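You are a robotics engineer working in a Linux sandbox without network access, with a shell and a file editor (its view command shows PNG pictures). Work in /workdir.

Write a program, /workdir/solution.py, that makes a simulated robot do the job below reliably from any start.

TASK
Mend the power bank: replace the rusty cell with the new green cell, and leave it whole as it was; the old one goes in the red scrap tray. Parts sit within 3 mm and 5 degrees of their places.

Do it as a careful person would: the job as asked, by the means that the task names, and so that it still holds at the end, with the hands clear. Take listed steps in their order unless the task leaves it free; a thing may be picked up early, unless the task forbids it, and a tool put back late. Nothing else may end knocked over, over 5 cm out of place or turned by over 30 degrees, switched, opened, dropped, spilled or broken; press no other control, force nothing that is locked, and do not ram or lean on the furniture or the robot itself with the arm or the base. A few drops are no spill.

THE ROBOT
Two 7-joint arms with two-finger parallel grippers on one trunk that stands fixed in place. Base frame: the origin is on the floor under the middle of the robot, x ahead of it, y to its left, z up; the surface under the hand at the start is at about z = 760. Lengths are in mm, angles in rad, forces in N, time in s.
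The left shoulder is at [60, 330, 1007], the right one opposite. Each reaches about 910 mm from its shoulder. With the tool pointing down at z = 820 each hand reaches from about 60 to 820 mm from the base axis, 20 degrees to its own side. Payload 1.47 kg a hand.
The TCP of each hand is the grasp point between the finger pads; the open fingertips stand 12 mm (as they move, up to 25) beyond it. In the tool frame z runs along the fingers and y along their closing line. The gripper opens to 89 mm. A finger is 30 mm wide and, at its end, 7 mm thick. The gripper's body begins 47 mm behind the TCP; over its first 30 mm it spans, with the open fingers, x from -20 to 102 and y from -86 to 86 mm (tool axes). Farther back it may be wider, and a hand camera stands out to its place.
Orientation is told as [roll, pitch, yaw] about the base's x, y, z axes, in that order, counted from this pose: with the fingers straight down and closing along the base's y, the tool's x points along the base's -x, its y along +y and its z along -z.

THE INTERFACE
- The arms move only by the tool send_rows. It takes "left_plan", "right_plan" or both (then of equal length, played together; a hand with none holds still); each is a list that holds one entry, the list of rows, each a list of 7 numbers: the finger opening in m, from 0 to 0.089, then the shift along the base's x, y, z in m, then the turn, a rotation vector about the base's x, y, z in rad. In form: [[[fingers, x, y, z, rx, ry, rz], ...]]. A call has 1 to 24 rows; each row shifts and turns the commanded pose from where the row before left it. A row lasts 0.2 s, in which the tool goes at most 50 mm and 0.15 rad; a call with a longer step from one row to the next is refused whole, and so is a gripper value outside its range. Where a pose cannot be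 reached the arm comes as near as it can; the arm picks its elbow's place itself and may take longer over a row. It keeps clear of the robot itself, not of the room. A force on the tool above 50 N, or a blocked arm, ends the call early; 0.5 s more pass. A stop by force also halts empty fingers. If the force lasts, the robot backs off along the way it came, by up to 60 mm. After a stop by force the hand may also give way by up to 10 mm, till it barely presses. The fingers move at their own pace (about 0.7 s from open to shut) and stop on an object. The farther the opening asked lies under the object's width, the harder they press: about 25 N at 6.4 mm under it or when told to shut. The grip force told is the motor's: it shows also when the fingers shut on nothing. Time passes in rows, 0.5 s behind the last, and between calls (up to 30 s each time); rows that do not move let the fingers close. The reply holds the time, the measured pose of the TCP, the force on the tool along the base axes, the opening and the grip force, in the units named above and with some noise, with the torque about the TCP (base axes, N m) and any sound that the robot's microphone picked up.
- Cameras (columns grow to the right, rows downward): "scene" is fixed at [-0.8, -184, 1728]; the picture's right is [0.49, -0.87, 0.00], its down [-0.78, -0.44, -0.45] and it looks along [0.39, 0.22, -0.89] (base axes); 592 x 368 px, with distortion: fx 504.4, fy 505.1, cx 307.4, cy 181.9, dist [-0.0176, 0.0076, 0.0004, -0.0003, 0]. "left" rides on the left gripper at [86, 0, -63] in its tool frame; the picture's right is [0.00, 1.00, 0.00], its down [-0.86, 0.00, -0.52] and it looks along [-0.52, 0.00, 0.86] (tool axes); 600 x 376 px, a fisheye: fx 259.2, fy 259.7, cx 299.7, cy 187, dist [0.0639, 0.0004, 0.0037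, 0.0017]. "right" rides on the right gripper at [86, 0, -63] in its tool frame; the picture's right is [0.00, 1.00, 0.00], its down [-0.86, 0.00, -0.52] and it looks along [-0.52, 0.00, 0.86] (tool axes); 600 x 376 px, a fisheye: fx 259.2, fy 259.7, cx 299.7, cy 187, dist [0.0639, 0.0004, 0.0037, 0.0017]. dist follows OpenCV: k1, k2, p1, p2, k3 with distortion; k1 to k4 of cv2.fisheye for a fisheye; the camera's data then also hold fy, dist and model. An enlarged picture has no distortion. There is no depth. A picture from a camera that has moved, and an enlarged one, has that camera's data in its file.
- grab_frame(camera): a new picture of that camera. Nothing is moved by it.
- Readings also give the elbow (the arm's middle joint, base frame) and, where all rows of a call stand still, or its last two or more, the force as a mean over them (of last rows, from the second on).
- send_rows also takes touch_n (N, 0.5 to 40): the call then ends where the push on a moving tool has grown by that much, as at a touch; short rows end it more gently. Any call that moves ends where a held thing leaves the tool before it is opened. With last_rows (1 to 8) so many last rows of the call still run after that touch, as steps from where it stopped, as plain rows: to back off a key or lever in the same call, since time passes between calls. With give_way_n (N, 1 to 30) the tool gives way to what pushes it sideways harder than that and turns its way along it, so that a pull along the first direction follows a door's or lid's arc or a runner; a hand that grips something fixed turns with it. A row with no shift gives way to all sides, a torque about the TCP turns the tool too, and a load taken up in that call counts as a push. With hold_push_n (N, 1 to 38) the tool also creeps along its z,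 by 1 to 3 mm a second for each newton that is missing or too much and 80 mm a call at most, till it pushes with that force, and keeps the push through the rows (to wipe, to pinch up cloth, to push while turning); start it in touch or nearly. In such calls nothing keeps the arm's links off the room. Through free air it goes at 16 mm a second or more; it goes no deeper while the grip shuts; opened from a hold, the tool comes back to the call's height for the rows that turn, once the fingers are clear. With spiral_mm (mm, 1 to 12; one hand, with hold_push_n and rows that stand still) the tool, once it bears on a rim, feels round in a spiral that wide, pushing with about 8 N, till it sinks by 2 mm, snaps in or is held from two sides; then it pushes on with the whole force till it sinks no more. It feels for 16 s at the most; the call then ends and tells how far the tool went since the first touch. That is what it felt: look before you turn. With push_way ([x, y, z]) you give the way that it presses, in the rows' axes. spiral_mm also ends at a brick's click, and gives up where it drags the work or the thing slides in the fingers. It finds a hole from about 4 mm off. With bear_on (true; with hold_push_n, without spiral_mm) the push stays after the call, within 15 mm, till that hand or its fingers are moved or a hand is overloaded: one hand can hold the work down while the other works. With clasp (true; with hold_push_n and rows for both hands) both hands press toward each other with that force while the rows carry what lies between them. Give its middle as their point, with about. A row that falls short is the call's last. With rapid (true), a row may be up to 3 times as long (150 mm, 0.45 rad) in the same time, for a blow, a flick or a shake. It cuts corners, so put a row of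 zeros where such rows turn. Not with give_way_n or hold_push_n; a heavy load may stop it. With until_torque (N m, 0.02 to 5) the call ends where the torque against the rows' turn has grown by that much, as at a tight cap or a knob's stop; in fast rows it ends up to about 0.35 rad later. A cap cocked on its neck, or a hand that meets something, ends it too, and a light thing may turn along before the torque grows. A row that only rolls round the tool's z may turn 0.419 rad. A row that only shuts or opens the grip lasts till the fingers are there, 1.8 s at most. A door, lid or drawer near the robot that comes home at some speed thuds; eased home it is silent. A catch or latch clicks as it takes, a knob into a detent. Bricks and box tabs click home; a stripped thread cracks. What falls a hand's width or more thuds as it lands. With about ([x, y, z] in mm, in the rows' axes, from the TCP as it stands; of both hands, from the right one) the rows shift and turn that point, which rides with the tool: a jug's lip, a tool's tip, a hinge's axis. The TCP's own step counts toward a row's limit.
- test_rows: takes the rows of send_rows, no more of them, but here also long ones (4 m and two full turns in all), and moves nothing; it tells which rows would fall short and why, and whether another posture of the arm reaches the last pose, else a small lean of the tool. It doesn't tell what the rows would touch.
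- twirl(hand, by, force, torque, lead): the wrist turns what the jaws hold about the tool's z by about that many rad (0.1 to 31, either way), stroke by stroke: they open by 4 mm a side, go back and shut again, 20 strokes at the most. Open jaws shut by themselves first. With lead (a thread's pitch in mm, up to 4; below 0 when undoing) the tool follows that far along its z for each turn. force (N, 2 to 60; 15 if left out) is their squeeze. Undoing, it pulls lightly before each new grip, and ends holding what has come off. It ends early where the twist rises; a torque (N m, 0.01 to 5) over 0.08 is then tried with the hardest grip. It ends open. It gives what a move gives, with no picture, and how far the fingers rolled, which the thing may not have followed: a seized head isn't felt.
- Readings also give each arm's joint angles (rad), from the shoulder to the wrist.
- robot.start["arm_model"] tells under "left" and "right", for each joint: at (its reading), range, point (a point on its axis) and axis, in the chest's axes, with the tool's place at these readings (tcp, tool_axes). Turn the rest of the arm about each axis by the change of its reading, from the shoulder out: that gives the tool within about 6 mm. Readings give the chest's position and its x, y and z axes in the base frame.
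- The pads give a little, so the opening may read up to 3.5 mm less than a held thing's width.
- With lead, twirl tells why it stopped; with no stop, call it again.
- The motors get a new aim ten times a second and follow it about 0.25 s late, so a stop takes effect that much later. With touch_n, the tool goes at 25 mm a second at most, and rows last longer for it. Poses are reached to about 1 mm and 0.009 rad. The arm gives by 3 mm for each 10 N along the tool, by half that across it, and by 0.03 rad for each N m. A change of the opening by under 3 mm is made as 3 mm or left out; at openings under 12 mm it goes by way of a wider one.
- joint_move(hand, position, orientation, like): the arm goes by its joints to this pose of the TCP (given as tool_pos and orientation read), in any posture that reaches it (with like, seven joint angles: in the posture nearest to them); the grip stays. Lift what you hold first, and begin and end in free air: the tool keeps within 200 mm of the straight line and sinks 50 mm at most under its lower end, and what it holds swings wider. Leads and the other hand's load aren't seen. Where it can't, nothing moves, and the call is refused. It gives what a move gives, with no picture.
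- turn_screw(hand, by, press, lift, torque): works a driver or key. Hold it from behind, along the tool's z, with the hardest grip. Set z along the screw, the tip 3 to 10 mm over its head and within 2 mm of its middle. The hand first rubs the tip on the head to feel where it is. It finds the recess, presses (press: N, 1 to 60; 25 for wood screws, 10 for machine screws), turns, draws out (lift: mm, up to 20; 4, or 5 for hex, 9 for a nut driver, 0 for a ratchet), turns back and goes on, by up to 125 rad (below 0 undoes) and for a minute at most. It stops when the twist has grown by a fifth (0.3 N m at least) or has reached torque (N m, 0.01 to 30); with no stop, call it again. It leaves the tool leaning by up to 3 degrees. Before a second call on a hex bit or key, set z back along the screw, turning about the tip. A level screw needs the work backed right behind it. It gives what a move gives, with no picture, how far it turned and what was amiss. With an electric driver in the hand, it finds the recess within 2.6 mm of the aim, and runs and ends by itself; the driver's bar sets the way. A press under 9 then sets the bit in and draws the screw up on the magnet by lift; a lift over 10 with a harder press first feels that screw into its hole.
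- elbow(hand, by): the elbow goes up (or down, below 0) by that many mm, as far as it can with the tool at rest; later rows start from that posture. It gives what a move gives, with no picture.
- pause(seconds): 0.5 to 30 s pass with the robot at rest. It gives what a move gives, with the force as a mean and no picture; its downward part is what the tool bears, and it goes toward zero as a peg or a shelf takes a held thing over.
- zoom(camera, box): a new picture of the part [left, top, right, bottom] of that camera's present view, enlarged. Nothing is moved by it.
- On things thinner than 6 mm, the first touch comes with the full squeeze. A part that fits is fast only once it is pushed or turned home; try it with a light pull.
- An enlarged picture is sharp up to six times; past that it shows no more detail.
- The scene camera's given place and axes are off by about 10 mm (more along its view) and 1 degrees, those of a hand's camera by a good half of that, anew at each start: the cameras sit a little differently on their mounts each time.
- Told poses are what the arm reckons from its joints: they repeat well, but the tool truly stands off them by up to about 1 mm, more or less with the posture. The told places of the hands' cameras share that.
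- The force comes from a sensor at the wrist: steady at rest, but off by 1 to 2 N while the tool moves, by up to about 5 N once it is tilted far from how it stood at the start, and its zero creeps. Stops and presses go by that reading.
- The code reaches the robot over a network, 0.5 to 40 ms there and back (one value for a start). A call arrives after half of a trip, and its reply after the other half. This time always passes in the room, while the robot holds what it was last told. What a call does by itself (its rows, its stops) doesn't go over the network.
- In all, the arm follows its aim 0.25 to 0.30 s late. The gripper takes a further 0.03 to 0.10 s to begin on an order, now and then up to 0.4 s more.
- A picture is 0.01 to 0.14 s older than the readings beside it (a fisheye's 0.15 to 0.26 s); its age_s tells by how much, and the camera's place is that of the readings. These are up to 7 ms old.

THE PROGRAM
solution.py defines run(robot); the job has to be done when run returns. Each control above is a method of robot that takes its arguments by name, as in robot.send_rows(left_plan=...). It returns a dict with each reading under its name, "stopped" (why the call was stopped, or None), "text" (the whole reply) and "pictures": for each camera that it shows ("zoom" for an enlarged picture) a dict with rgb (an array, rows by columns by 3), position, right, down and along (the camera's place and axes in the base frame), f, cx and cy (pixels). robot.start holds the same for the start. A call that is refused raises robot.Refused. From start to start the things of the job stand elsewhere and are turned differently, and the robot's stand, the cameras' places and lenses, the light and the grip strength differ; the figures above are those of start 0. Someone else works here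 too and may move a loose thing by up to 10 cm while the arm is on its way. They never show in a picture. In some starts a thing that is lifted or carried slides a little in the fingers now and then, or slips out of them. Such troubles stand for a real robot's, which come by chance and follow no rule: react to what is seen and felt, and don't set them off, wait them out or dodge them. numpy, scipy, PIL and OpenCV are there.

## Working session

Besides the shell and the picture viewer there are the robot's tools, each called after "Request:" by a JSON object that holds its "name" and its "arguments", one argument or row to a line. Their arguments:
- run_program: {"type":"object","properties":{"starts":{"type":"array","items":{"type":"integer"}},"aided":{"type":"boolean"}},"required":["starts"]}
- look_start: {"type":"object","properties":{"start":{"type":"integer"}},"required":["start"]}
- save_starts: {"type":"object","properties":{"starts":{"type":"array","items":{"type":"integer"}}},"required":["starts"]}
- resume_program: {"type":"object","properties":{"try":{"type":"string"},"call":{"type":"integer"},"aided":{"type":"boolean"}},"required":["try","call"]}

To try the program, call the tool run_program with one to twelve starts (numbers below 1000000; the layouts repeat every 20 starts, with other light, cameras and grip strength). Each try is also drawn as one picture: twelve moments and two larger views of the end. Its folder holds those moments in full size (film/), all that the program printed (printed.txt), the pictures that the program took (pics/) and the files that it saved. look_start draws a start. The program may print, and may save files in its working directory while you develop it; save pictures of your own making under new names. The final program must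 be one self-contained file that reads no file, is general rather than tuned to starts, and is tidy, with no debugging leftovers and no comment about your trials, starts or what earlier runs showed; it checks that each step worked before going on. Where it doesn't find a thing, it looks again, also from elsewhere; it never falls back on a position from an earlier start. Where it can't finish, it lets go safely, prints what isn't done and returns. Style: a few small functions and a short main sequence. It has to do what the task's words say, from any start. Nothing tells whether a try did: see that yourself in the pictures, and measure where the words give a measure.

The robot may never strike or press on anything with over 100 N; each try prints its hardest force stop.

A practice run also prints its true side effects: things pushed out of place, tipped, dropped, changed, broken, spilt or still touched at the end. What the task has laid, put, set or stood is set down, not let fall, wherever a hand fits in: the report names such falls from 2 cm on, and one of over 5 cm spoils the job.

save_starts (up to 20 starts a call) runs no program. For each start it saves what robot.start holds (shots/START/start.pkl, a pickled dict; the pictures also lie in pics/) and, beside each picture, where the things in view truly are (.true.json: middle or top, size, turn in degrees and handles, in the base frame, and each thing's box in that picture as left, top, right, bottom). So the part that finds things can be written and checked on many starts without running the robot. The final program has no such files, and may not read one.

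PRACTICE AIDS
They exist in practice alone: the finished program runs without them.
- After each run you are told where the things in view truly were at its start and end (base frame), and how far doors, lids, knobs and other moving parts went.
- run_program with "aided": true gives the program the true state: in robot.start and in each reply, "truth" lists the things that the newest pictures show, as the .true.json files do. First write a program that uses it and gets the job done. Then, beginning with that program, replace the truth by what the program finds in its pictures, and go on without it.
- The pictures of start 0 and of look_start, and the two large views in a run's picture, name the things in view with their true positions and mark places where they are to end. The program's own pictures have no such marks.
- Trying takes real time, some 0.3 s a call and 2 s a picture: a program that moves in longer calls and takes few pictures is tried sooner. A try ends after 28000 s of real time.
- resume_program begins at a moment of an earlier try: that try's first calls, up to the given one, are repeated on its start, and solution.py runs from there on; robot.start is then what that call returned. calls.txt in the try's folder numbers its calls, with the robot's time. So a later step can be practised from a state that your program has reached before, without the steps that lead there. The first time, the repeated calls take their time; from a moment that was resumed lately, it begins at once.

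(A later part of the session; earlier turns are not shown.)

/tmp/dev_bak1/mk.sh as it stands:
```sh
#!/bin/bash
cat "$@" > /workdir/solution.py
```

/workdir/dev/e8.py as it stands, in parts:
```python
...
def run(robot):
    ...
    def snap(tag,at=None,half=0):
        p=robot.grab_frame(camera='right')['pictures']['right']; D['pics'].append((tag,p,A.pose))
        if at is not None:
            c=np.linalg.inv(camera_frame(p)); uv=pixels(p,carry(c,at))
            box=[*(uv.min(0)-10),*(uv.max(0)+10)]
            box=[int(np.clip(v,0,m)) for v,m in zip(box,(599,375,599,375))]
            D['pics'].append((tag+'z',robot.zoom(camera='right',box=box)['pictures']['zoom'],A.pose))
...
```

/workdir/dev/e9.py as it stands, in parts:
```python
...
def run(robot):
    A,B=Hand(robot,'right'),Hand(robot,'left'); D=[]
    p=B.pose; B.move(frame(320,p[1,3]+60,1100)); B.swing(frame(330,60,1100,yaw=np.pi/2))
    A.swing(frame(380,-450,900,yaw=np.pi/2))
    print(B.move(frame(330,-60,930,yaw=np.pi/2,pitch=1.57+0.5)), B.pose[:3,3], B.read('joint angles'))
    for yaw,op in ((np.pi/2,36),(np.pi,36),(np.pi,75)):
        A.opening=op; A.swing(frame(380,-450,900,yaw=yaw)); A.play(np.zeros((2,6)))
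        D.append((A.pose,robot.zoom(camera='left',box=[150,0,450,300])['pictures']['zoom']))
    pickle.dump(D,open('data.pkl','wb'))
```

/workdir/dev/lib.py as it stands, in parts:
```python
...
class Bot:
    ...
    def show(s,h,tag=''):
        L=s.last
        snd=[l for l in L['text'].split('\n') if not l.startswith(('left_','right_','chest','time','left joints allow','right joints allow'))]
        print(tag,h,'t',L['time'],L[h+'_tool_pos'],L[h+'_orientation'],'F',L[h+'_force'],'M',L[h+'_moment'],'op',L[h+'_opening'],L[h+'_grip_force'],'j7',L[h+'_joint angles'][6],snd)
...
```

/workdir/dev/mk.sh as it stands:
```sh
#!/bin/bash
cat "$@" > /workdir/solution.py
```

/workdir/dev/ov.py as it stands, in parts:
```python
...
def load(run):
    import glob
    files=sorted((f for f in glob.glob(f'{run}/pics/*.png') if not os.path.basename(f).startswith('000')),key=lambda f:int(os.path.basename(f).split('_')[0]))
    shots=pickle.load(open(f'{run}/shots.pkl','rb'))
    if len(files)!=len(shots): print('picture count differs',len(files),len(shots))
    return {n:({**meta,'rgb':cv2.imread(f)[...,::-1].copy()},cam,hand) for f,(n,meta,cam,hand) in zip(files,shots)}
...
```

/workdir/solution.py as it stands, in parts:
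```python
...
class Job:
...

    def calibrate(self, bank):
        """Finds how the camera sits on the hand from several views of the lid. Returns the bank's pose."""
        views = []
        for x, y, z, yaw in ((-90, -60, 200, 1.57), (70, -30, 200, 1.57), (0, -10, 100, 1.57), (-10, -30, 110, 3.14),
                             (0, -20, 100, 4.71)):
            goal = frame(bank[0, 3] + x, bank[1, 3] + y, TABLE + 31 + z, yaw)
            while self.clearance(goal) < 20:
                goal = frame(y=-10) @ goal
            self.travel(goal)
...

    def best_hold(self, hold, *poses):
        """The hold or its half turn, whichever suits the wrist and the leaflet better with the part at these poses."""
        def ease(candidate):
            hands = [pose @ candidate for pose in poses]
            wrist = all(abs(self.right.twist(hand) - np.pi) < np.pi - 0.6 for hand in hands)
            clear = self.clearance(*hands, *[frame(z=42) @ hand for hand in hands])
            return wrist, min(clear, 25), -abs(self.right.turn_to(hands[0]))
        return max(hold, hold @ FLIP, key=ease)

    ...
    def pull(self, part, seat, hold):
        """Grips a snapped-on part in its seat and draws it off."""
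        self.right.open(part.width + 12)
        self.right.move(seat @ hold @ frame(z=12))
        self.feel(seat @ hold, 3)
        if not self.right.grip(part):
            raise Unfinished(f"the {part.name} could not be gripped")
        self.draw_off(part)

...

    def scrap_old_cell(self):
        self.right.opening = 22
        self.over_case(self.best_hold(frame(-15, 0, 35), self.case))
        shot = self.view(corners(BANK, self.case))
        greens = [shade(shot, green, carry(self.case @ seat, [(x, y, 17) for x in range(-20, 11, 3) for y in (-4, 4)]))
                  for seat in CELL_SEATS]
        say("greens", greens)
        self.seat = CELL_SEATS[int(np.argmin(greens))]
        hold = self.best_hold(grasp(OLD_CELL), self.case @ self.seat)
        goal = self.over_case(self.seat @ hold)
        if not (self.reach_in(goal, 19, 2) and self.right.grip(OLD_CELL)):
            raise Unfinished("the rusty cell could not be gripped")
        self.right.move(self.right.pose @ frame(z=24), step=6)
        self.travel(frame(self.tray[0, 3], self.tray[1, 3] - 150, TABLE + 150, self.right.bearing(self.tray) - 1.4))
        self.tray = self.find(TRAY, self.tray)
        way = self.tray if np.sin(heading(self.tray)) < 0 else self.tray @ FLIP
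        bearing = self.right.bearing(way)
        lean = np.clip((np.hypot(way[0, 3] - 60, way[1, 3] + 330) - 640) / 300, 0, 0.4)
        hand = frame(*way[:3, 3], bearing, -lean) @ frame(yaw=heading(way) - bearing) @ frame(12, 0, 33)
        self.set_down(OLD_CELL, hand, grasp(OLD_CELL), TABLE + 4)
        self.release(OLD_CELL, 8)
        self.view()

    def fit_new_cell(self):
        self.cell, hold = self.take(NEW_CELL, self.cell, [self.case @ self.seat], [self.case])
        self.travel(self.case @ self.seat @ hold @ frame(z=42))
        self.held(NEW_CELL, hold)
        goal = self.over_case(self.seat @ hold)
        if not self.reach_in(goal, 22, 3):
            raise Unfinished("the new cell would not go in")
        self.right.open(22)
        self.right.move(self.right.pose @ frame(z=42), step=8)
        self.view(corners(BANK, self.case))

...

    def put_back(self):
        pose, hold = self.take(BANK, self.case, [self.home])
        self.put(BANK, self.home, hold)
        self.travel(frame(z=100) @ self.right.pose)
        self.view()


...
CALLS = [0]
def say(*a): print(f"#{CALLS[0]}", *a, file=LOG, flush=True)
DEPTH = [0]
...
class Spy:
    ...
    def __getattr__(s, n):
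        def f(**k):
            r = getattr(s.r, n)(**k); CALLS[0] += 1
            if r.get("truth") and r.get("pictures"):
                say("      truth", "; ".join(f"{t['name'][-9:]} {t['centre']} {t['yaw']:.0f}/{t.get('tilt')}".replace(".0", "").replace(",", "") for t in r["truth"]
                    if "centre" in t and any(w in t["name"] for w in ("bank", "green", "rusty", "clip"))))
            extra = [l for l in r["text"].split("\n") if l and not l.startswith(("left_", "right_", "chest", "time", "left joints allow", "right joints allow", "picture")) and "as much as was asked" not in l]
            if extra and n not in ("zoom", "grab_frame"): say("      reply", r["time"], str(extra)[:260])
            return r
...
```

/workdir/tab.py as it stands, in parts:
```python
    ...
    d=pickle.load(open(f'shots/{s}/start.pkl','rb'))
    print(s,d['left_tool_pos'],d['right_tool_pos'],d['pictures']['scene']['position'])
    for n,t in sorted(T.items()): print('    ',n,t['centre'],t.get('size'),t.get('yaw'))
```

View /workdir/pics/m.png

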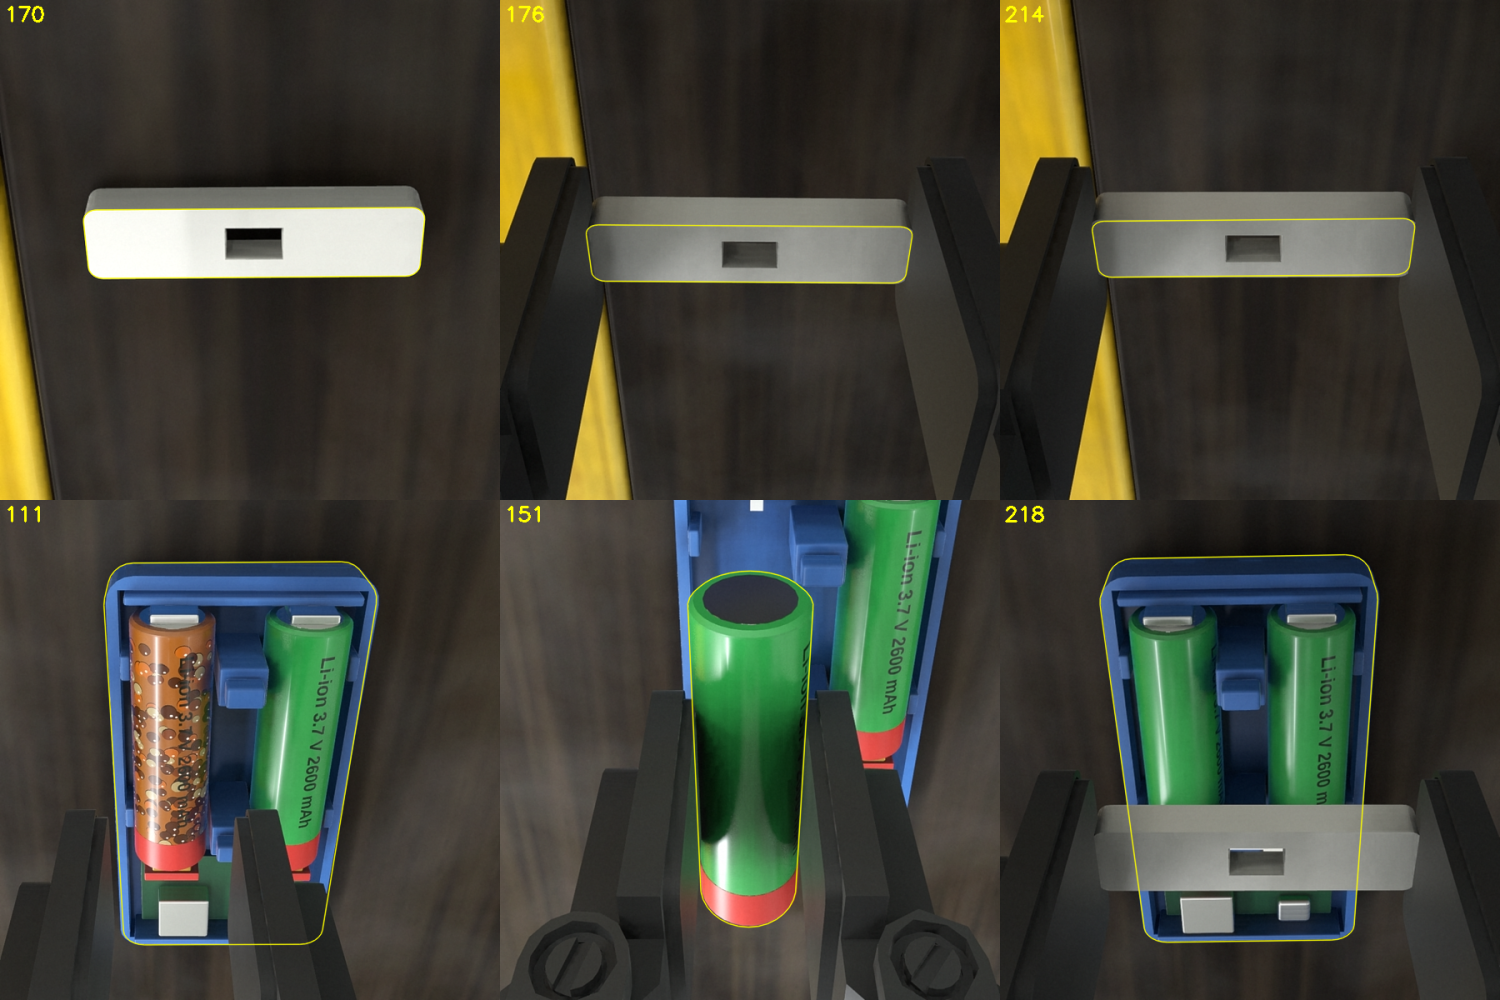

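```bash
cd /workdir && cat > dev/base.py <<'E'
"""Mends the power bank. The right hand looks and works; the left hand is a vice while the snap fits are pulled off.

Lengths are in mm. A pose is a 4 x 4 matrix. A part's frame lies in the middle of its underside; a hand's frame lies at
its TCP, with z up the fingers and x away from the camera. A hold is the hand's pose in the frame of a part.
"""
from collections import namedtuple

import cv2
import numpy as np
from scipy.ndimage import gaussian_filter1d
from scipy.optimize import least_squares
from scipy.spatial import ConvexHull
from scipy.spatial.transform import Rotation

TABLE = 760.0
TURN = 2 * np.pi


class Setback(Exception):
    """Something went wrong that another attempt may put right."""


# Geometry

def frame(x=0.0, y=0.0, z=0.0, yaw=0.0, pitch=0.0, roll=0.0):
    f = np.eye(4)
    f[:3, :3] = Rotation.from_euler("xyz", [roll, pitch, yaw]).as_matrix()
    f[:3, 3] = x, y, z
    return f


def carry(f, points):
    return np.asarray(points, float) @ f[:3, :3].T + f[:3, 3]


def between(a, b):
    return np.linalg.inv(a) @ b


def heading(f):
    return np.arctan2(-f[0, 1], f[1, 1])


def wrap(angle):
    return (angle + np.pi) % TURN - np.pi


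def near(a, b, distance, angle=np.inf):
    step = between(a, b)
    return np.linalg.norm(step[:3, 3]) < distance and Rotation.from_matrix(step[:3, :3]).magnitude() < angle


def slab(length, width, radius, *heights):
    arcs = [(np.sign(np.cos(a + 1e-6 * s)) * (length / 2 - radius) + radius * np.cos(a),
             np.sign(np.sin(a + 1e-6 * s)) * (width / 2 - radius) + radius * np.sin(a))
            for a in np.arange(24) * TURN / 24 for s in (-1, 1)]
    return np.array([(x, y, z) for x, y in arcs for z in heights])


def rod(length, radius):
    return np.array([(s * (length / 2 - cut), r * np.cos(a), radius + r * np.sin(a)) for s in (-1, 1)
                     for cut, r in ((0, radius - 1), (1, radius)) for a in np.arange(32) * TURN / 32])


# The robot

class Hand:
    def __init__(self, rig, side):
        self.rig, self.side, self.sign = rig, side, 1 if side == "left" else -1
        self.opening, self.load = 88.0, None

    def read(self, name):
        return np.array(self.rig.reply[f"{self.side}_{name}"], float)

    @property
    def pose(self):
        return frame(*self.read("tool_pos"), *self.read("orientation")[::-1])

    def from_shoulder(self, pose):
        x, y = pose[:2, 3] - [60, 330 * self.sign]
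        return np.hypot(x, y), np.arctan2(y, x)

    def twist(self, pose):
        """The wrist's turn at a pose; its stop lies at 0 and at a full turn."""
        return (heading(pose) - self.from_shoulder(pose)[1]) % TURN

    def turn_to(self, goal):
        """The turn to the goal's heading that keeps off the wrist's stop."""
        now = np.pi + self.sign * self.read("joint angles")[6]
        rough = self.twist(goal) - now + self.from_shoulder(goal)[1] - self.from_shoulder(self.pose)[1]
        return rough + wrap(heading(goal) - heading(self.pose) - rough)

    def play(self, steps, **options):
        rows = [[self.opening / 1000, *map(float, step)] for step in steps]
        for first in range(0, len(rows), 24):
            stopped = self.rig.call("send_rows", **{f"{self.side}_plan": [rows[first:first + 24]]}, **options)["stopped"]
            if stopped:
                return stopped
        return None

    def move(self, goal, step=30.0, turn=None, **options):
        start = self.pose
        turn = wrap(heading(goal) - heading(start)) if turn is None else turn
        lean = [Rotation.from_matrix((frame(yaw=-heading(f)) @ f)[:3, :3]) for f in (start, goal)]
        tilt = (lean[1] * lean[0].inv()).as_rotvec()
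        shift = goal[:3, 3] - start[:3, 3]
        n = int(max(np.linalg.norm(shift) / step, (abs(turn) + np.linalg.norm(tilt)) / 0.14)) + 1
        way = [Rotation.from_rotvec([0, 0, heading(start) + turn * t]) * Rotation.from_rotvec(tilt * t) * lean[0]
               for t in np.linspace(0, 1, n + 1)]
        return self.play([[*shift / n / 1000, *(b * a.inv()).as_rotvec()] for a, b in zip(way, way[1:])], **options)

    def swing(self, goal):
        stopped = self.move(goal, 20 if self.load else 35, self.turn_to(goal))
        if stopped and not near(self.pose, goal, 8, 0.1):
            raise Setback(stopped)

    def rise(self, height, step=15.0):
        self.move(self.pose @ frame(z=height), step)

    def feel(self, goal, force=2.5, step=3.0):
        """Creeps down to the goal. Returns how far short of it the hand was stopped."""
        self.move(goal, step, touch_n=force)
        return between(goal, self.pose)[2, 3]

    def rest(self):
        self.play(np.zeros((2, 6)))

    def settle(self, goal):
        for _ in range(4):
            self.move(goal, 15)
            if near(self.pose, goal, 0.45, 0.008):
                return

    def open(self, opening):
        self.opening, self.load = opening, None
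        self.play(np.zeros((1, 6)))

    def grip(self, part):
        self.open(0 if part.width > 20 else 12)
        if abs(self.read("opening") - part.width) > 3:
            self.open(part.width + 6)
            raise Setback(f"the {part.name} is not between the fingers")
        self.load = part


class Rig:
    """The robot with its newest readings and the sounds that it has picked up."""

    def __init__(self, robot):
        self.robot, self.reply, self.heard = robot, robot.start, ""
        self.right, self.left = Hand(self, "right"), Hand(self, "left")

    def call(self, control, **arguments):
        self.reply = getattr(self.robot, control)(**arguments)
        self.heard += "".join(line for line in self.reply["text"].splitlines() if line.startswith("heard"))
        for hand in (self.right, self.left):
            if hand.load and hand.read("opening") < hand.load.width - 4.5:
                name, hand.load = hand.load.name, None
                raise Setback(f"the {name} slipped out of the fingers")
        return self.reply
E
cat > dev/vis.py <<'E'


# Pictures

Shot = namedtuple("Shot", "picture camera")


def pale(rgb):
    return (np.maximum(1.3 * rgb.min(-1) - 0.3 * rgb.max(-1), 0) / 200) ** 2


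def blue(rgb):
    return 2 * (rgb[..., 2] - rgb[..., :2].max(-1)) / (rgb.max(-1) + 40)


def green(rgb):
    return 2 * (rgb[..., 1] - rgb[..., ::2].max(-1)) / (rgb.max(-1) + 40)


def red(rgb):
    return 1.5 * (rgb[..., 0] - rgb[..., 1:].max(-1)) / (rgb.max(-1) + 40)


def green_or_red(rgb):
    return np.maximum(green(rgb), red(rgb))


def rusty(rgb):
    return np.minimum(red(rgb), 3 * (rgb[..., 1] - rgb[..., 2]) / (rgb.max(-1) + 40))


def pixels(picture, rays):
    """Pixel coordinates of directions given in the camera's axes."""
    x, y, z = np.moveaxis(rays, -1, 0)
    if picture.get("model") == "fisheye":
        radius = np.hypot(x, y) + 1e-9
        angle = np.arctan2(radius, z)
        scale = angle * np.polyval([*picture["dist"][::-1], 1], angle ** 2) / radius
    else:
        scale = 1 / np.maximum(z, 1e-6)
    return np.stack([picture["f"] * x * scale + picture["cx"],
                     picture.get("fy", picture["f"]) * y * scale + picture["cy"]], -1).astype(np.float32)


def plan_view(shot, plane, xs, ys):
    """The picture redrawn on a grid in a plane, and the grid."""
    grid = np.dstack(np.meshgrid(xs, ys, [0.0], indexing="ij"))
    at = pixels(shot.picture, carry(between(shot.camera, plane), grid))
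    return cv2.remap(shot.picture["rgb"].astype(np.float32), at, None, cv2.INTER_LINEAR), grid[..., :2].astype(np.float32)


def blobs(mask, grid):
    count, labels, stats, _ = cv2.connectedComponentsWithStats(mask.astype(np.uint8))
    return [grid[labels == k] for k in sorted(range(1, count), key=lambda k: -stats[k, 4]) if stats[k, 4] > 60]


def guesses(shot, part, plane, xs, ys):
    """Rough poses of the patches that have the colour and size of a part lying on the plane."""
    outline = part.outlines[0]
    size = np.ptp(outline, axis=0)
    rgb, grid = plan_view(shot, plane @ frame(z=outline[:, 2].mean()), xs, ys)
    strength = cv2.GaussianBlur(part.tint(rgb), (0, 0), 0.8)
    found = []
    for level in (0.25, 0.45, 0.7, 1.1, 0.12):
        for blob in blobs(strength > level, grid):
            (x, y), (a, b), angle = cv2.minAreaRect(blob)
            extra = np.array([max(a, b), min(a, b)]) - np.sort(size[:2])[::-1]
            guess = plane @ frame(x, y, 0, np.radians(angle + 90 * ((a > b) != (size[0] > size[1]))))
            if np.all((extra > [-18, -9]) & (extra < 12 + size[2])) and not any(near(guess, g, 2) for g in found):
                found.append(guess)
    return found


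def tangents(shot, points, colour, reach):
    """Planes through the camera that graze a convex thing, sought within reach of where its outline should be."""
    local = carry(np.linalg.inv(shot.camera), points)
    depth = local[:, 2].mean()
    flat = local[:, :2] / np.maximum(local[:, 2:], 1) * depth
    hull = flat[ConvexHull(flat, qhull_options="QJ").vertices]
    sides = np.roll(hull, -1, 0) - hull
    lengths = np.linalg.norm(sides, axis=1)
    walk = (np.arange(160) + 0.5) / 160 * lengths.sum()
    side = np.searchsorted(np.cumsum(lengths), walk)
    along = sides[side] / lengths[side, None]
    spots = hull[side] + along * (walk - np.cumsum(lengths)[side] + lengths[side])[:, None]
    out = along[:, ::-1] * [1, -1]
    offsets = np.linspace(-reach, reach, 121)
    blur = max(0.8 * depth / shot.picture["f"], 0.15)
    rgb, profile = shot.picture["rgb"].astype(np.float32), 0
    for slide in (-1.5 * blur, 0, 1.5 * blur):
        grid = (spots + slide * along)[:, None] + offsets[:, None] * out[:, None]
        at = pixels(shot.picture, np.dstack([grid, np.full(grid.shape[:2], depth)]))
        profile = profile + cv2.remap(rgb, at, None, cv2.INTER_LINEAR, borderMode=cv2.BORDER_REPLICATE) / 3
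    sigma = blur / (reach / 60)
    fall = -gaussian_filter1d(colour(profile), sigma, order=1, mode="nearest") * sigma
    best = fall.argmax(1)
    found = (fall.max(1) > 0.025) & (best > 0) & (best < 120)
    planes = np.c_[out, -((spots * out).sum(1) + offsets[best]) / depth][found]
    return planes / np.linalg.norm(planes, axis=1, keepdims=True)


def gaps(planes, camera, pose, outline):
    return (carry(between(camera, pose), outline) @ planes.T).max(0)


def fit(shot, outline, colour, pose, free, reaches):
    """The share of an outline that can be laid on edges in the picture, and the pose that does it."""
    def moved(values):
        change = np.zeros(6)
        change[list(free)] = values
        return pose @ frame(*change[:3], *change[3:] / 50)

    for reach in reaches:
        planes = tangents(shot, carry(pose, outline), colour, reach)
        if len(planes) < 30:
            return 0.0, pose
        best = least_squares(lambda v: np.r_[gaps(planes, shot.camera, moved(v), outline), 0.02 * v],
                             np.zeros(len(free)), loss="cauchy", f_scale=reach / 6)
        pose = moved(best.x)
    pixel = np.linalg.norm(pose[:3, 3] - shot.camera[:3, 3]) / shot.picture["f"]
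    return np.sum(np.abs(best.fun[:len(planes)]) < 0.4 + pixel) / 160, pose
E
cat > dev/job.py <<'E'


# The things

Part = namedtuple("Part", "name outlines colour tint least_score width tips red_end", defaults=[None])
BANK = Part("power bank", [slab(111.2, 57.2, 5.6, 31)], pale, pale, 0.7, 58, 13.5)
LID = Part("lid", [slab(111.2, 57.2, 5.6, 21)], pale, pale, 0.7, 58, 3.5)
CASE = Part("case", [slab(112, 58, 6, 0, 10)], blue, blue, 0.45, 58, 2, ([13, 21], [-14.5, 14.5]))
CLIP = Part("clip", [slab(12, 49, 2, 6), slab(12, 49, 2, 0, 6)], pale, pale, 0.7, 49, 0.8)
NEW_CELL = Part("new cell", [rod(64.5, 9.1)], green_or_red, green, 0.4, 18, 6.5, ([25, 27, 29], [-2, 2]))
OLD_CELL = Part("rusty cell", [rod(64.5, 9.1)], red, red, 0.4, 18, 7.3)
TRAY = Part("scrap tray", [slab(130, 85, 9, 2, 24)], red, red, 0.4, 85, 0)

FLIP = frame(yaw=np.pi)
LID_SEAT = frame(z=10)
CLIP_SEATS = frame(6, 0, 21.5), frame(-36, 0, 21.5)
CELL_SEATS = frame(-15, 14.5, 2.6), frame(-15, -14.5, 2.6)
FLAT, RAISED, PITCHED = (0, 1, 3), (0, 1, 2, 3), (0, 1, 2, 3, 4)

TABLETOP = frame(z=TABLE), np.arange(180, 900, 1.5), np.arange(-850, 500, 1.5)
LOOKOUTS = [frame(330, -140, 1100), frame(400, -400, 1100, -0.9), frame(300, 20, 1100), frame(400, -200, 1100, 1.57)]
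LEFT_REST = frame(280, 480, 1100, np.pi / 2)
VICE = frame(16, 0, -7.5, pitch=np.pi / 2)
HAND_SHAPE = [(x, side * y, z) for side in (-1, 1) for x, y, z in [
    (-112, 18, 58), (-112, 18, 95), (-60, 18, 100), (58, 18, 82), (15, 45, -25), (-15, 45, -25), (15, 72, 45),
    (-15, 72, 45), *[(x, y, z) for x, y in ((-40, 16), (-20, 40), (20, 40), (40, 16)) for z in (100, 160, 220, 280)]]]
CARRY = 40.0


def fingertips(opening):
    return np.interp(opening, [0, 18, 30, 45, 58, 70, 89], [24.5, 25.2, 24.9, 23.3, 21.4, 18.8, 12])


def grasp(part):
    return frame(z=part.tips + fingertips(part.width))


def corners(part, pose, margin=6):
    low, high = part.outlines[0].min(0) - margin, part.outlines[0].max(0) + margin
    return carry(pose, [(x, y, z) for x in (low[0], high[0]) for y in (low[1], high[1]) for z in (low[2], high[2])])


def level(pose):
    return frame(*pose[:2, 3], TABLE, heading(pose))


def aligned(pose, other):
    """The pose or its half turn, whichever is headed more like the other."""
    return pose if between(other, pose)[0, 0] > 0 else pose @ FLIP


def over(case, pose):
    return bool(np.all(np.abs(between(case, pose)[:2, 3]) < [58, 31]))


def measure(shot, part, pose, free=FLAT):
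    """The part's exact pose if the picture shows it within some millimetres of the given one, else None."""
    score, pose = max((fit(shot, outline, part.colour, pose, free, reaches) for outline in part.outlines
                       for reaches in ((3, 2, 1.5), (10, 5, 2.5, 1.5))), key=lambda result: result[0])
    if part.red_end:
        height = frame(z=max(part.outlines[0][:, 2].max(), 20) - 1)
        pose = max(pose, pose @ FLIP, key=lambda way: red(plan_view(shot, way @ height, *part.red_end)[0]).mean())
    return pose if score > part.least_score else None


def spot(shot, part, plane, xs, ys, free=FLAT):
    poses = [measure(shot, part, guess, free) for guess in guesses(shot, part, plane, xs, ys)]
    return [pose for pose in poses if pose is not None]


def lying_on(shot, case, part, seats):
    """Poses of the parts of one kind that sit in the case or lie on top of it."""
    span = np.arange(-100, 100, 1.0)
    poses = [measure(shot, part, case @ seat, RAISED) for seat in seats]
    poses += spot(shot, part, case @ frame(z=seats[0][2, 3]), span, span, RAISED)
    return [aligned(pose, case) for pose in poses if pose is not None and over(case, pose)]


def contents(shot, case, seat):
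    """The cell that lies in a seat, by its colour, or None."""
    rgb = plan_view(shot, case @ seat @ frame(z=17), np.arange(-24, 17, 2), [-4, -2, 0, 2, 4])[0]
    return NEW_CELL if np.median(green(rgb)) > 0.15 else OLD_CELL if np.median(red(rgb)) > 0.12 else None


class Leaflet:
    """The leaning leaflet and the space behind it, which the hands keep out of."""

    def __init__(self, shot, tray):
        rgb, grid = plan_view(shot, *TABLETOP)
        white = (pale(rgb) > 0.22) & (grid[..., 0] > tray[0, 3])
        sheets = blobs(white, grid)
        if not sheets:
            raise Setback("the leaflet is not in sight")
        self.foot = np.median([sheets[0][sheets[0][:, 1] == y, 0].min() for y in np.unique(sheets[0][:, 1])])
        margin = (white & (np.abs(grid[..., 0] - self.foot) < 25)).astype(np.uint8)
        self.edge = blobs(cv2.morphologyEx(margin, cv2.MORPH_CLOSE, np.ones((1, 5))), grid)[0][:, 1].min()

    def distance(self, points):
        x, y, z = np.transpose(points)
        return np.max([self.edge - y, 0.89 * (self.foot + 0.5 * (z - TABLE) - x), z - TABLE - 270], 0).min()


# Looking and handling

class Worker(Rig):
    def __init__(self, robot):
        super().__init__(robot)
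        self.lens = lens = robot.start["pictures"]["right"]
        axes = self.right.pose[:3, :3].T @ np.c_[lens["right"], lens["down"], lens["along"]]
        self.mount = frame(-86, 0, 63, *Rotation.from_matrix(axes).as_euler("xyz")[::-1])
        self.leaflet = None

    def view(self, points=None):
        """A picture from the right hand, enlarged round the points if there are any."""
        self.right.rest()
        camera = self.right.pose @ self.mount
        if points is None:
            return Shot(self.call("grab_frame", camera="right")["pictures"]["right"], camera)
        at = pixels(self.lens, carry(np.linalg.inv(camera), points))
        box = np.clip([*at.min(0) - 20, *at.max(0) + 20], [0, 0, 60, 60], [539, 315, 599, 375])
        return Shot(self.call("zoom", camera="right", box=[int(v) for v in box])["pictures"]["zoom"], camera)

    def find(self, part, hint=None, allowed=lambda pose: True):
        """Looks for a part on the table: from where the hand is, from higher up, then from the lookouts."""
        higher = frame(z=max(0, 980 - self.right.pose[2, 3])) @ self.right.pose
        for lookout in (self.right.pose, higher, *LOOKOUTS):
            self.travel(lookout)
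            shot = self.view()
            poses = [pose for pose in spot(shot, part, *TABLETOP) if allowed(pose) and not (
                self.leaflet and self.leaflet.distance(np.linspace(shot.camera[:3, 3], pose[:3, 3], 80)) < -15)]
            if poses and hint is None:
                return poses[0]
            if poses:
                pose = min(poses, key=lambda pose: np.linalg.norm(pose[:3, 3] - hint[:3, 3]))
                return pose if part.red_end else aligned(pose, hint)
        raise Setback(f"the {part.name} is nowhere to be seen")

    def calibrate(self, bank):
        """Finds how the camera sits on the hand from views of the closed bank, and returns the bank's pose."""
        views, pose, span = [], bank, np.arange(-110, 110, 1.0)
        for x, y, z, yaw in ((-90, -60, 230, 1.57), (70, -30, 230, 1.57), (0, -10, 130, 1.57), (-10, -30, 140, 3.14),
                             (0, -20, 130, 4.71)):
            goal = frame(bank[0, 3] + x, bank[1, 3] + y, TABLE + z, yaw)
            while self.clearance(goal) < 20:
                goal = frame(y=-10) @ goal
            self.travel(goal)
            shot = self.view(corners(BANK, pose, 20))
            seen = [measure(shot, BANK, pose, RAISED), *spot(shot, BANK, pose, span, span, RAISED)]
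            pose = next((pose for pose in seen if pose is not None), None)
            if pose is None:
                raise Setback("the power bank is not where it was")
            views.append((tangents(shot, carry(pose, BANK.outlines[0]), pale, 2), shot.camera))

        def unpack(v):
            return frame(*v[:3], *v[3:6] / 100), bank @ frame(v[6], v[7], 0, v[8] / 50)

        def misfit(v):
            shift, pose = unpack(v)
            return np.concatenate([gaps(planes, camera @ shift, pose, BANK.outlines[0]) for planes, camera in views])

        values = np.zeros(9)
        for scale in (5, 1, 0.3):
            values = least_squares(misfit, values, loss="cauchy", f_scale=scale).x
        if np.percentile(np.abs(misfit(values)), 85) > 1.5:
            raise Setback("the views of the power bank do not agree")
        self.mount = self.mount @ unpack(values)[0]
        return unpack(values)[1]

    def clearance(self, *hands):
        return min(self.leaflet.distance(carry(hand, HAND_SHAPE)) for hand in hands) if self.leaflet else np.inf

    def travel(self, goal):
        """Rises, goes over to the goal, round the leaflet if need be, and sinks onto it."""
        start, load = self.right.pose, self.right.load
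        if near(start, goal, 15, 0.1):
            stops = [goal]
        else:
            height = max(start[2, 3], goal[2, 3], TABLE + CARRY + (grasp(load)[2, 3] if load else 35))
            start, above = [frame(z=height - pose[2, 3]) @ pose for pose in (start, goal)]
            way = [frame(*start[:3, 3] * (1 - t) + above[:3, 3] * t, heading(start) + self.right.turn_to(goal) * t)
                   for t in np.linspace(0, 1, 30)]
            stops = [start, above, goal]
            if self.clearance(*way) < np.clip(self.clearance(way[0], way[-1]) - 1, 0, 20):
                corner = self.leaflet.foot - 100, self.leaflet.edge - 160, height
                stops[1:1] = frame(*corner, heading(start)), frame(*corner, heading(goal))
        for stop in stops:
            if not near(self.right.pose, stop, 2, 0.02):
                self.right.swing(stop)

    def best_hold(self, hold, *poses):
        """The hold or its half turn, whichever suits the wrist and the leaflet better with the part at these poses."""
        def ease(candidate):
            hands = [pose @ candidate for pose in poses]
            strain = max(0, *[abs(self.right.twist(hand) - np.pi) - np.pi + 0.6 for hand in hands])
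            clear = self.clearance(*hands, *[frame(z=40) @ hand for hand in hands])
            return min(clear, 25) - 100 * strain - abs(self.right.turn_to(hands[0]))
        return max(hold, hold @ FLIP, key=ease)

    def follow(self, part, pose, hover, allowed=lambda pose: True, free=FLAT):
        """Hovers over a part on the table, wherever it has got to. Returns its measured pose and the picture."""
        for _ in range(6):
            self.travel(hover(pose))
            shot = self.view(corners(part, pose))
            seen = measure(shot, part, pose, free)
            if seen is not None and near(hover(seen), self.right.pose, 8, 0.15):
                return seen, shot
            pose = self.find(part, pose, allowed) if seen is None else seen
        raise Setback(f"the {part.name} could not be made out")

    def seize(self, part, hand, margin=16):
        self.right.open(part.width + margin)
        self.right.move(hand @ frame(z=32))
        self.right.settle(hand @ frame(z=28))
        if self.right.feel(hand, 3) > 3:
            raise Setback(f"something is in the way round the {part.name}")
        self.right.grip(part)

    def take(self, part, pose, hold=None, bound_for=(), allowed=lambda pose: True):
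        """Grips a part that lies on the table. Returns where it lay and the hold."""
        def hand(pose):
            return pose @ self.best_hold(grasp(part) if hold is None else hold, pose, *bound_for)

        self.right.opening = part.width + 16
        pose = self.follow(part, pose, lambda pose: hand(pose) @ frame(z=42), allowed)[0]
        self.seize(part, hand(pose))
        return pose, between(pose, self.right.pose)

    def held(self, part, hold, free=RAISED):
        """The hold as the camera sees it."""
        pose = self.right.pose @ np.linalg.inv(hold)
        shot = self.view(corners(part, pose))
        seen = measure(shot, part, pose, free)
        if seen is None or not near(seen, pose, 15, 0.3):
            raise Setback(f"the {part.name} sits askew in the fingers")
        return between(seen, shot.camera @ np.linalg.inv(self.mount))

    def lower(self, part, pose, hold, floor=TABLE):
        """Lowers the load until it touches. Returns how far above the floor that was."""
        bottom = carry(pose, part.outlines[0] * [1, 0, 0])[:, 2].min()
        self.travel(frame(z=floor + 12 - bottom) @ pose @ hold)
        return self.right.feel(frame(z=floor - 6 - bottom) @ pose @ hold, 2) - 6

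    def release(self, margin=12):
        self.right.open(self.right.load.width + margin)
        self.right.rise(36)

    def put(self, part, places, hold):
        """Sets the load down at the first of the places that is free, and returns where it lies."""
        for place in places:
            if self.lower(part, place, hold) < 4.5:
                break
        pose = level(self.right.pose @ np.linalg.inv(hold))
        self.release()
        return pose


# The job

class Job(Worker):
    def __init__(self, robot):
        super().__init__(robot)
        self.home = self.case = self.cell = self.tray = self.bench = self.clamped = None
        self.closed, self.clips_parked, self.clips_fast = True, 0, []

    def parking(self, part):
        x, y = (-160, 0) if part is LID else (-120 - 60 * (self.clips_parked % 2), -95) if part is CLIP else (0, 0)
        if part in (NEW_CELL, OLD_CELL):
            x, y = -30, -95
        return [self.bench @ frame(x, y - step) for step in (0, 70, 140)]

    def off_case(self, pose):
        return not over(self.case, pose)

    def survey(self):
        self.left.move(frame(320, self.left.pose[1, 3] + 60, 1100))
        self.left.swing(LEFT_REST)
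        self.travel(frame(330, -200, 1100, -0.3))
        self.travel(LOOKOUTS[0])
        picture, hand = self.view().picture, self.right.pose
        self.tray = self.find(TRAY)
        self.leaflet = Leaflet(Shot(picture, hand @ self.mount), self.tray)
        self.case = self.calibrate(self.find(BANK))
        self.leaflet = Leaflet(Shot(picture, hand @ self.mount), self.tray)
        self.travel(LOOKOUTS[0])
        self.cell = self.find(NEW_CELL)
        x, y = self.leaflet.foot - 70, self.leaflet.edge - 240
        self.bench = frame(x, min(y, self.cell[1, 3] - 120) if self.cell[0, 3] < x + 150 else y, TABLE, np.pi / 2)

    def clamp(self):
        """Lifts the bank, or the open case, so that the left hand can grip it below the seam."""
        tilted = frame(z=42) @ self.bench @ frame(pitch=-0.45)
        if self.closed:
            pose, hold = self.take(BANK, self.case)
            self.home = self.case = pose if self.home is None else self.home
            self.case = pose
            self.travel(tilted @ grasp(BANK))
            hold = self.held(BANK, grasp(BANK), PITCHED)
        else:
            self.case, hold = self.take(CASE, self.case, frame(-30) @ grasp(CASE))
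            hold = frame(-30) @ grasp(CASE)
        self.travel(tilted @ hold)
        self.case = self.right.pose @ np.linalg.inv(hold)
        self.left.opening = 76
        self.left.swing(frame(y=280, z=220) @ self.bench)
        self.left.move(self.case @ VICE @ frame(z=100))
        self.left.move(self.case @ VICE @ frame(z=70))
        if self.left.feel(self.case @ VICE, 4, 5) > 6:
            raise Setback("the left hand could not get round the case")
        self.left.grip(CASE)
        self.clamped = between(self.left.pose, self.case)

    def withdraw_left(self):
        if not near(self.left.pose, LEFT_REST, 50):
            self.left.open(76)
            if self.left.pose[2, 3] < TABLE + 70:
                self.left.rise(100, 20)
            self.left.move(frame(y=280, z=220) @ self.bench)
            self.left.swing(LEFT_REST)

    def draw_off(self, part, hold):
        start, self.heard = self.right.pose, ""
        self.right.rise(20, 1)
        if "pop" not in self.heard and self.right.read("force")[2] < -3:
            self.right.move(start, 3)
            self.release()
            raise Setback(f"the {part.name} does not come off")
        self.closed = False
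        self.right.rise(12 if part is LID else 0)
        self.put(part, self.parking(part), hold)
        self.clips_parked += part is CLIP

    def dismantle(self):
        if not self.left.load:
            self.clamp()
            if self.closed:
                self.right.load = LID
                self.draw_off(LID, grasp(LID))
            else:
                self.release()
        for _ in range(4):
            case = self.left.pose @ self.clamped
            self.travel(case @ frame(-10, 0, 85))
            shot = self.view(corners(BANK, case @ frame(z=-5), 12))
            left_on = [(LID, pose) for pose in lying_on(shot, case, LID, [LID_SEAT])]
            left_on += [(CLIP, pose) for pose in lying_on(shot, case, CLIP, [frame(x, 0, 21.5) for x in (-36, 36, -6, 6)])]
            if not left_on:
                return self.unclamp(shot, case)
            part, pose = left_on[0]
            hold = grasp(part) @ frame(z=-2 * (part is CLIP))
            self.seize(part, pose @ hold, 12)
            self.draw_off(part, hold)
        raise Setback("the case is not clear yet")

    def unclamp(self, shot, case):
        seen = measure(shot, CASE, case, PITCHED)
        hold = frame(-30) @ grasp(CASE)
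        self.seize(CASE, (case if seen is None else aligned(seen, case)) @ hold)
        self.left.open(76)
        self.left.rise(100, 20)
        self.case = self.put(CASE, self.parking(CASE), hold)
        self.withdraw_left()

    def inspect(self, hold=None, aside=0):
        """Measures the open case from above, with the hand headed as the hold says, and returns the picture."""
        def hover(case):
            way = self.best_hold(frame(z=35), case) if hold is None else hold
            height = CARRY + grasp(self.right.load)[2, 3] if self.right.load else 75
            return case @ frame(0, 0, height, np.pi * (way[0, 0] < 0)) @ frame(25, aside)

        self.case, shot = self.follow(CASE, self.case, hover, free=RAISED)
        return shot

    def reach_in(self, goal, height, slack):
        """Sinks to the goal between the posts, feeling along the case for the gap if something is in the way."""
        for shift in (0, 1, -1, 2, -2):
            self.right.settle(goal @ frame(shift, 0, height))
            if self.right.feel(goal @ frame(shift)) < slack:
                return
            self.right.move(goal @ frame(shift, 0, height))
        raise Setback("the fingers do not go in between the posts")

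    def over_tray(self, tray):
        """Where a cell is laid in the tray, leaning with the hand if the tray is far."""
        reach, bearing = self.right.from_shoulder(tray)
        lean = frame(*tray[:3, 3], bearing, -np.clip((reach - 640) / 300, 0, 0.4))
        return lean @ frame(yaw=heading(aligned(tray, frame(yaw=-np.pi / 2))) - bearing) @ frame(12)

    def look_at_tray(self):
        self.tray, shot = self.follow(TRAY, self.tray, lambda tray: frame(z=CARRY) @ self.over_tray(tray) @ grasp(OLD_CELL))
        floor = plan_view(shot, self.tray @ frame(z=14), np.arange(-58, 58), np.arange(-36, 36))[0]
        return np.sum(rusty(floor) > 0.25) > 200

    def scrap_old_cell(self):
        self.right.opening = 22
        shot = self.inspect()
        seats = [self.case @ seat for seat in CELL_SEATS if contents(shot, self.case, seat) is OLD_CELL]
        if seats:
            hand = aligned(seats[0], frame(yaw=-np.pi / 2)) @ grasp(OLD_CELL)
            self.inspect(between(self.case, hand))
            seat = min((self.case @ seat for seat in CELL_SEATS), key=lambda seat: np.linalg.norm(seat - seats[0]))
            self.travel(aligned(seat, hand) @ grasp(OLD_CELL) @ frame(z=30))
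            self.reach_in(aligned(seat, hand) @ grasp(OLD_CELL), 19, 2.3)
            self.right.grip(OLD_CELL)
            self.right.rise(24, 6)
        elif self.look_at_tray():
            return
        else:
            self.take(OLD_CELL, self.find(OLD_CELL, self.case, self.off_case), allowed=self.off_case)
        self.look_at_tray()
        self.lower(OLD_CELL, self.over_tray(self.tray), grasp(OLD_CELL), TABLE + 4)
        self.release(8)
        if not self.look_at_tray():
            raise Setback("the rusty cell is not in the tray")

    def fit_new_cell(self):
        for _ in range(3):
            shot = self.inspect()
            empty = [seat for seat in CELL_SEATS if contents(shot, self.case, seat) is not NEW_CELL]
            if not empty:
                return
            self.cell, hold = self.take(NEW_CELL, self.cell, None, [self.case @ empty[0]], self.off_case)
            self.inspect(hold)
            hold = self.held(NEW_CELL, hold)
            if abs(hold[0, 3]) > 2.5 or not -3 < hold[2, 3] - grasp(NEW_CELL)[2, 3] < 2.5:
                raise Setback("the new cell has slid in the fingers")
            goal = self.case @ empty[0] @ frame(hold[0, 3] * 0.6, 0, hold[2, 3], np.pi * (hold[0, 0] < 0))
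            self.travel(goal @ frame(z=32))
            self.reach_in(goal, 22, 3.5)
            self.right.open(22)
            self.right.rise(30, 8)
        raise Setback("a seat is still empty")

    def snap_on(self, part, seat):
        """Takes a clip or the lid and presses it home in its seat."""
        hold = self.take(part, self.parking(part)[0], allowed=self.off_case)[1]
        self.right.rise(CARRY)
        hold = self.held(part, hold)
        seat = min(seat, seat @ FLIP, key=lambda way: abs(self.right.turn_to(self.case @ way @ hold)))
        self.inspect(seat @ hold, 70 * (part is LID))
        goal = self.case @ seat @ hold
        self.travel(goal @ frame(z=CARRY - seat[2, 3]))
        self.heard = ""
        for x, y in ((0, 0), (1.2, 0), (-1.2, 0), (0, 1.2), (0, -1.2)):
            self.right.settle(goal @ frame(x, y, 7))
            short = self.right.feel(goal @ frame(x, y, -7), 13, 1) - 7
            say("pressed", part.name, brief(between(goal, self.right.pose)), self.heard)
            if self.heard or short < 2:
                break
            self.right.move(goal @ frame(x, y, 7))
        else:
            raise Setback(f"the {part.name} does not find its seat")
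        self.release()
        if not self.heard:
            self.right.open(0)
            top = self.case @ seat @ frame(z=part.outlines[0][:, 2].max() + fingertips(0))
            self.right.move(aligned(top, goal) @ frame(z=5), 10)
            self.right.feel(aligned(top, goal) @ frame(z=-16), 40, 1)
            say("top press", part.name, brief(between(top, self.right.pose)), self.heard)
            self.right.rise(30)
        if not self.heard:
            raise Setback(f"the {part.name} did not snap home")

    def fit_clips(self):
        for k, seat in enumerate(CLIP_SEATS):
            if k not in self.clips_fast:
                self.clips_parked = k
                self.snap_on(CLIP, seat)
                self.clips_fast.append(k)

    def fit_lid(self):
        self.snap_on(LID, LID_SEAT)

    def put_back(self):
        self.case, hold = self.take(BANK, aligned(level(self.case), self.bench), None, [self.home])
        self.case = self.put(BANK, [self.home], hold)
        self.case = self.follow(BANK, self.case, lambda bank: bank @ hold @ frame(z=42))[0]
        if not near(self.case, self.home, 20, 0.2):
            raise Setback("the power bank is not back in its place")

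    def recover(self):
        """Sets down what the right hand still holds, and draws back the left hand unless it has the case."""
        load = self.right.load
        if not self.left.load and self.bench is not None:
            self.withdraw_left()
        if load:
            self.put(load, self.parking(load), grasp(load))
        else:
            self.right.rise(30)
E
cat > dev/m1.py <<'E'


def run(robot):
    job = Job(robot)
    for step in (job.survey, job.dismantle, job.scrap_old_cell, job.fit_new_cell, job.fit_clips, job.fit_lid, job.put_back):
        for attempt in range(4):
            try:
                if attempt:
                    job.recover()
                step()
                break
            except Setback as setback:
                print(f"{step.__name__}: {setback}")
        else:
            return
    print("done")
E
cat > dev/log.py <<'E'


import pickle, traceback
np.set_printoptions(precision=1, suppress=True, linewidth=200)
SHOTS = []
def brief(v):
    if isinstance(v, np.ndarray) and v.shape == (4, 4):
        return f"({v[0,3]:.1f} {v[1,3]:.1f} {v[2,3]:.1f} y{np.degrees(heading(v)):.1f} p{np.degrees(np.arcsin(np.clip(-v[2,0],-1,1))):.1f})"
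    if isinstance(v, Part): return v.name
    if isinstance(v, Shot): return ""
    if isinstance(v, (float, np.floating)): return f"{v:.1f}"
    if isinstance(v, (list, tuple)): return "[" + " ".join(brief(x) for x in v) + "]"
    return "" if callable(v) or isinstance(v, np.ndarray) else str(v)[:90]
LOG = open("log.txt", "w")
CALLS = [0]
def say(*a): print(f"#{CALLS[0]}", *a, file=LOG, flush=True)
def traced(cls, name, after=lambda s: ""):
    f = getattr(cls, name)
    def g(self, *a, **k):
        try:
            r = f(self, *a, **k)
        except Exception as e:
            say(name, brief(a), "RAISED", str(e)[:150]); raise
        say(name, brief(a), "->", brief(r), after(self))
        return r
    g.__name__ = name
    setattr(cls, name, g)
def state(h): return f"{h.side[0]}{brief(h.pose)} F{h.read('force')} op{h.read('opening')}/{h.read('grip_force')}"
class Spy:
    def __init__(s, robot): s.r = robot; s.start = robot.start; s.Refused = robot.Refused
    def __getattr__(s, n):
        def f(**k):
            r = getattr(s.r, n)(**k); CALLS[0] += 1
            if r.get("truth") and r.get("pictures"):
                say("truth", "; ".join(f"{t['name'].replace('power bank ','').replace(' cell','').replace('cell ','')} {t['centre']} {t['yaw']:.0f}/{t.get('tilt')}".replace(".0", "").replace(",", "") for t in r["truth"]
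                    if "centre" in t and any(w in t["name"] for w in ("bank", "green", "rusty", "clip"))))
            extra = [l for l in r["text"].split("\n") if l and not l.startswith(("left_", "right_", "chest", "time", "left joints allow", "right joints allow", "picture")) and "as much as was asked" not in l]
            if extra and n not in ("zoom", "grab_frame"): say("reply", r["time"], str(extra)[:200], r["right_tool_pos"])
            return r
        return f
for n in ("find", "held", "take", "put", "lower", "calibrate", "look_at_tray", "best_hold", "recover", "clamp", "draw_off", "snap_on",
          "dismantle", "scrap_old_cell", "fit_new_cell", "put_back"): traced(Job, n)
traced(Job, "survey", lambda s: brief([s.leaflet.foot, s.leaflet.edge, s.bench]))
traced(Job, "travel", lambda s: f"clear {s.clearance(s.right.pose):.0f} j7 {s.right.read('joint angles')[6]} elbow {s.right.read('elbow')[2]}")
for n in ("feel", "grip"): traced(Hand, n, state)
_measure, _fit, SCORES = measure, fit, []
def fit(*a):
    r = _fit(*a); SCORES.append(r[0]); return r
def measure(shot, part, pose, free=FLAT):
    SCORES.clear(); r = _measure(shot, part, pose, free)
    say("measure", brief((part, pose)), len(free), "->", brief(r), " ".join(f"{s:.2f}" for s in SCORES)); return r
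_contents = contents
def contents(shot, case, seat):
    rgb = plan_view(shot, case @ seat @ frame(z=17), np.arange(-24, 17, 2), [-4, -2, 0, 2, 4])[0]
    r = _contents(shot, case, seat); say("contents", brief(r), f"{np.median(green(rgb)):.2f} {np.median(red(rgb)):.2f}"); return r
_view = Job.view
def view(self, points=None):
    r = _view(self, points); SHOTS.append((CALLS[0], {k: v for k, v in r[0].items() if k != "rgb"}, r[1], self.right.pose)); return r
Job.view = view
_run = run
def run(robot):
    try:
        _run(Spy(robot))
    except Exception:
        say(traceback.format_exc()); print(traceback.format_exc()[-200:])
    pickle.dump(SHOTS, open("shots.pkl", "wb"))
E
dev/mk.sh dev/base.py dev/vis.py dev/job.py dev/m1.py dev/log.py; cd /tmp && python3 -c "
import sys; sys.path.insert(0,'/workdir'); import solution" && echo ok
```

```text
ok
```

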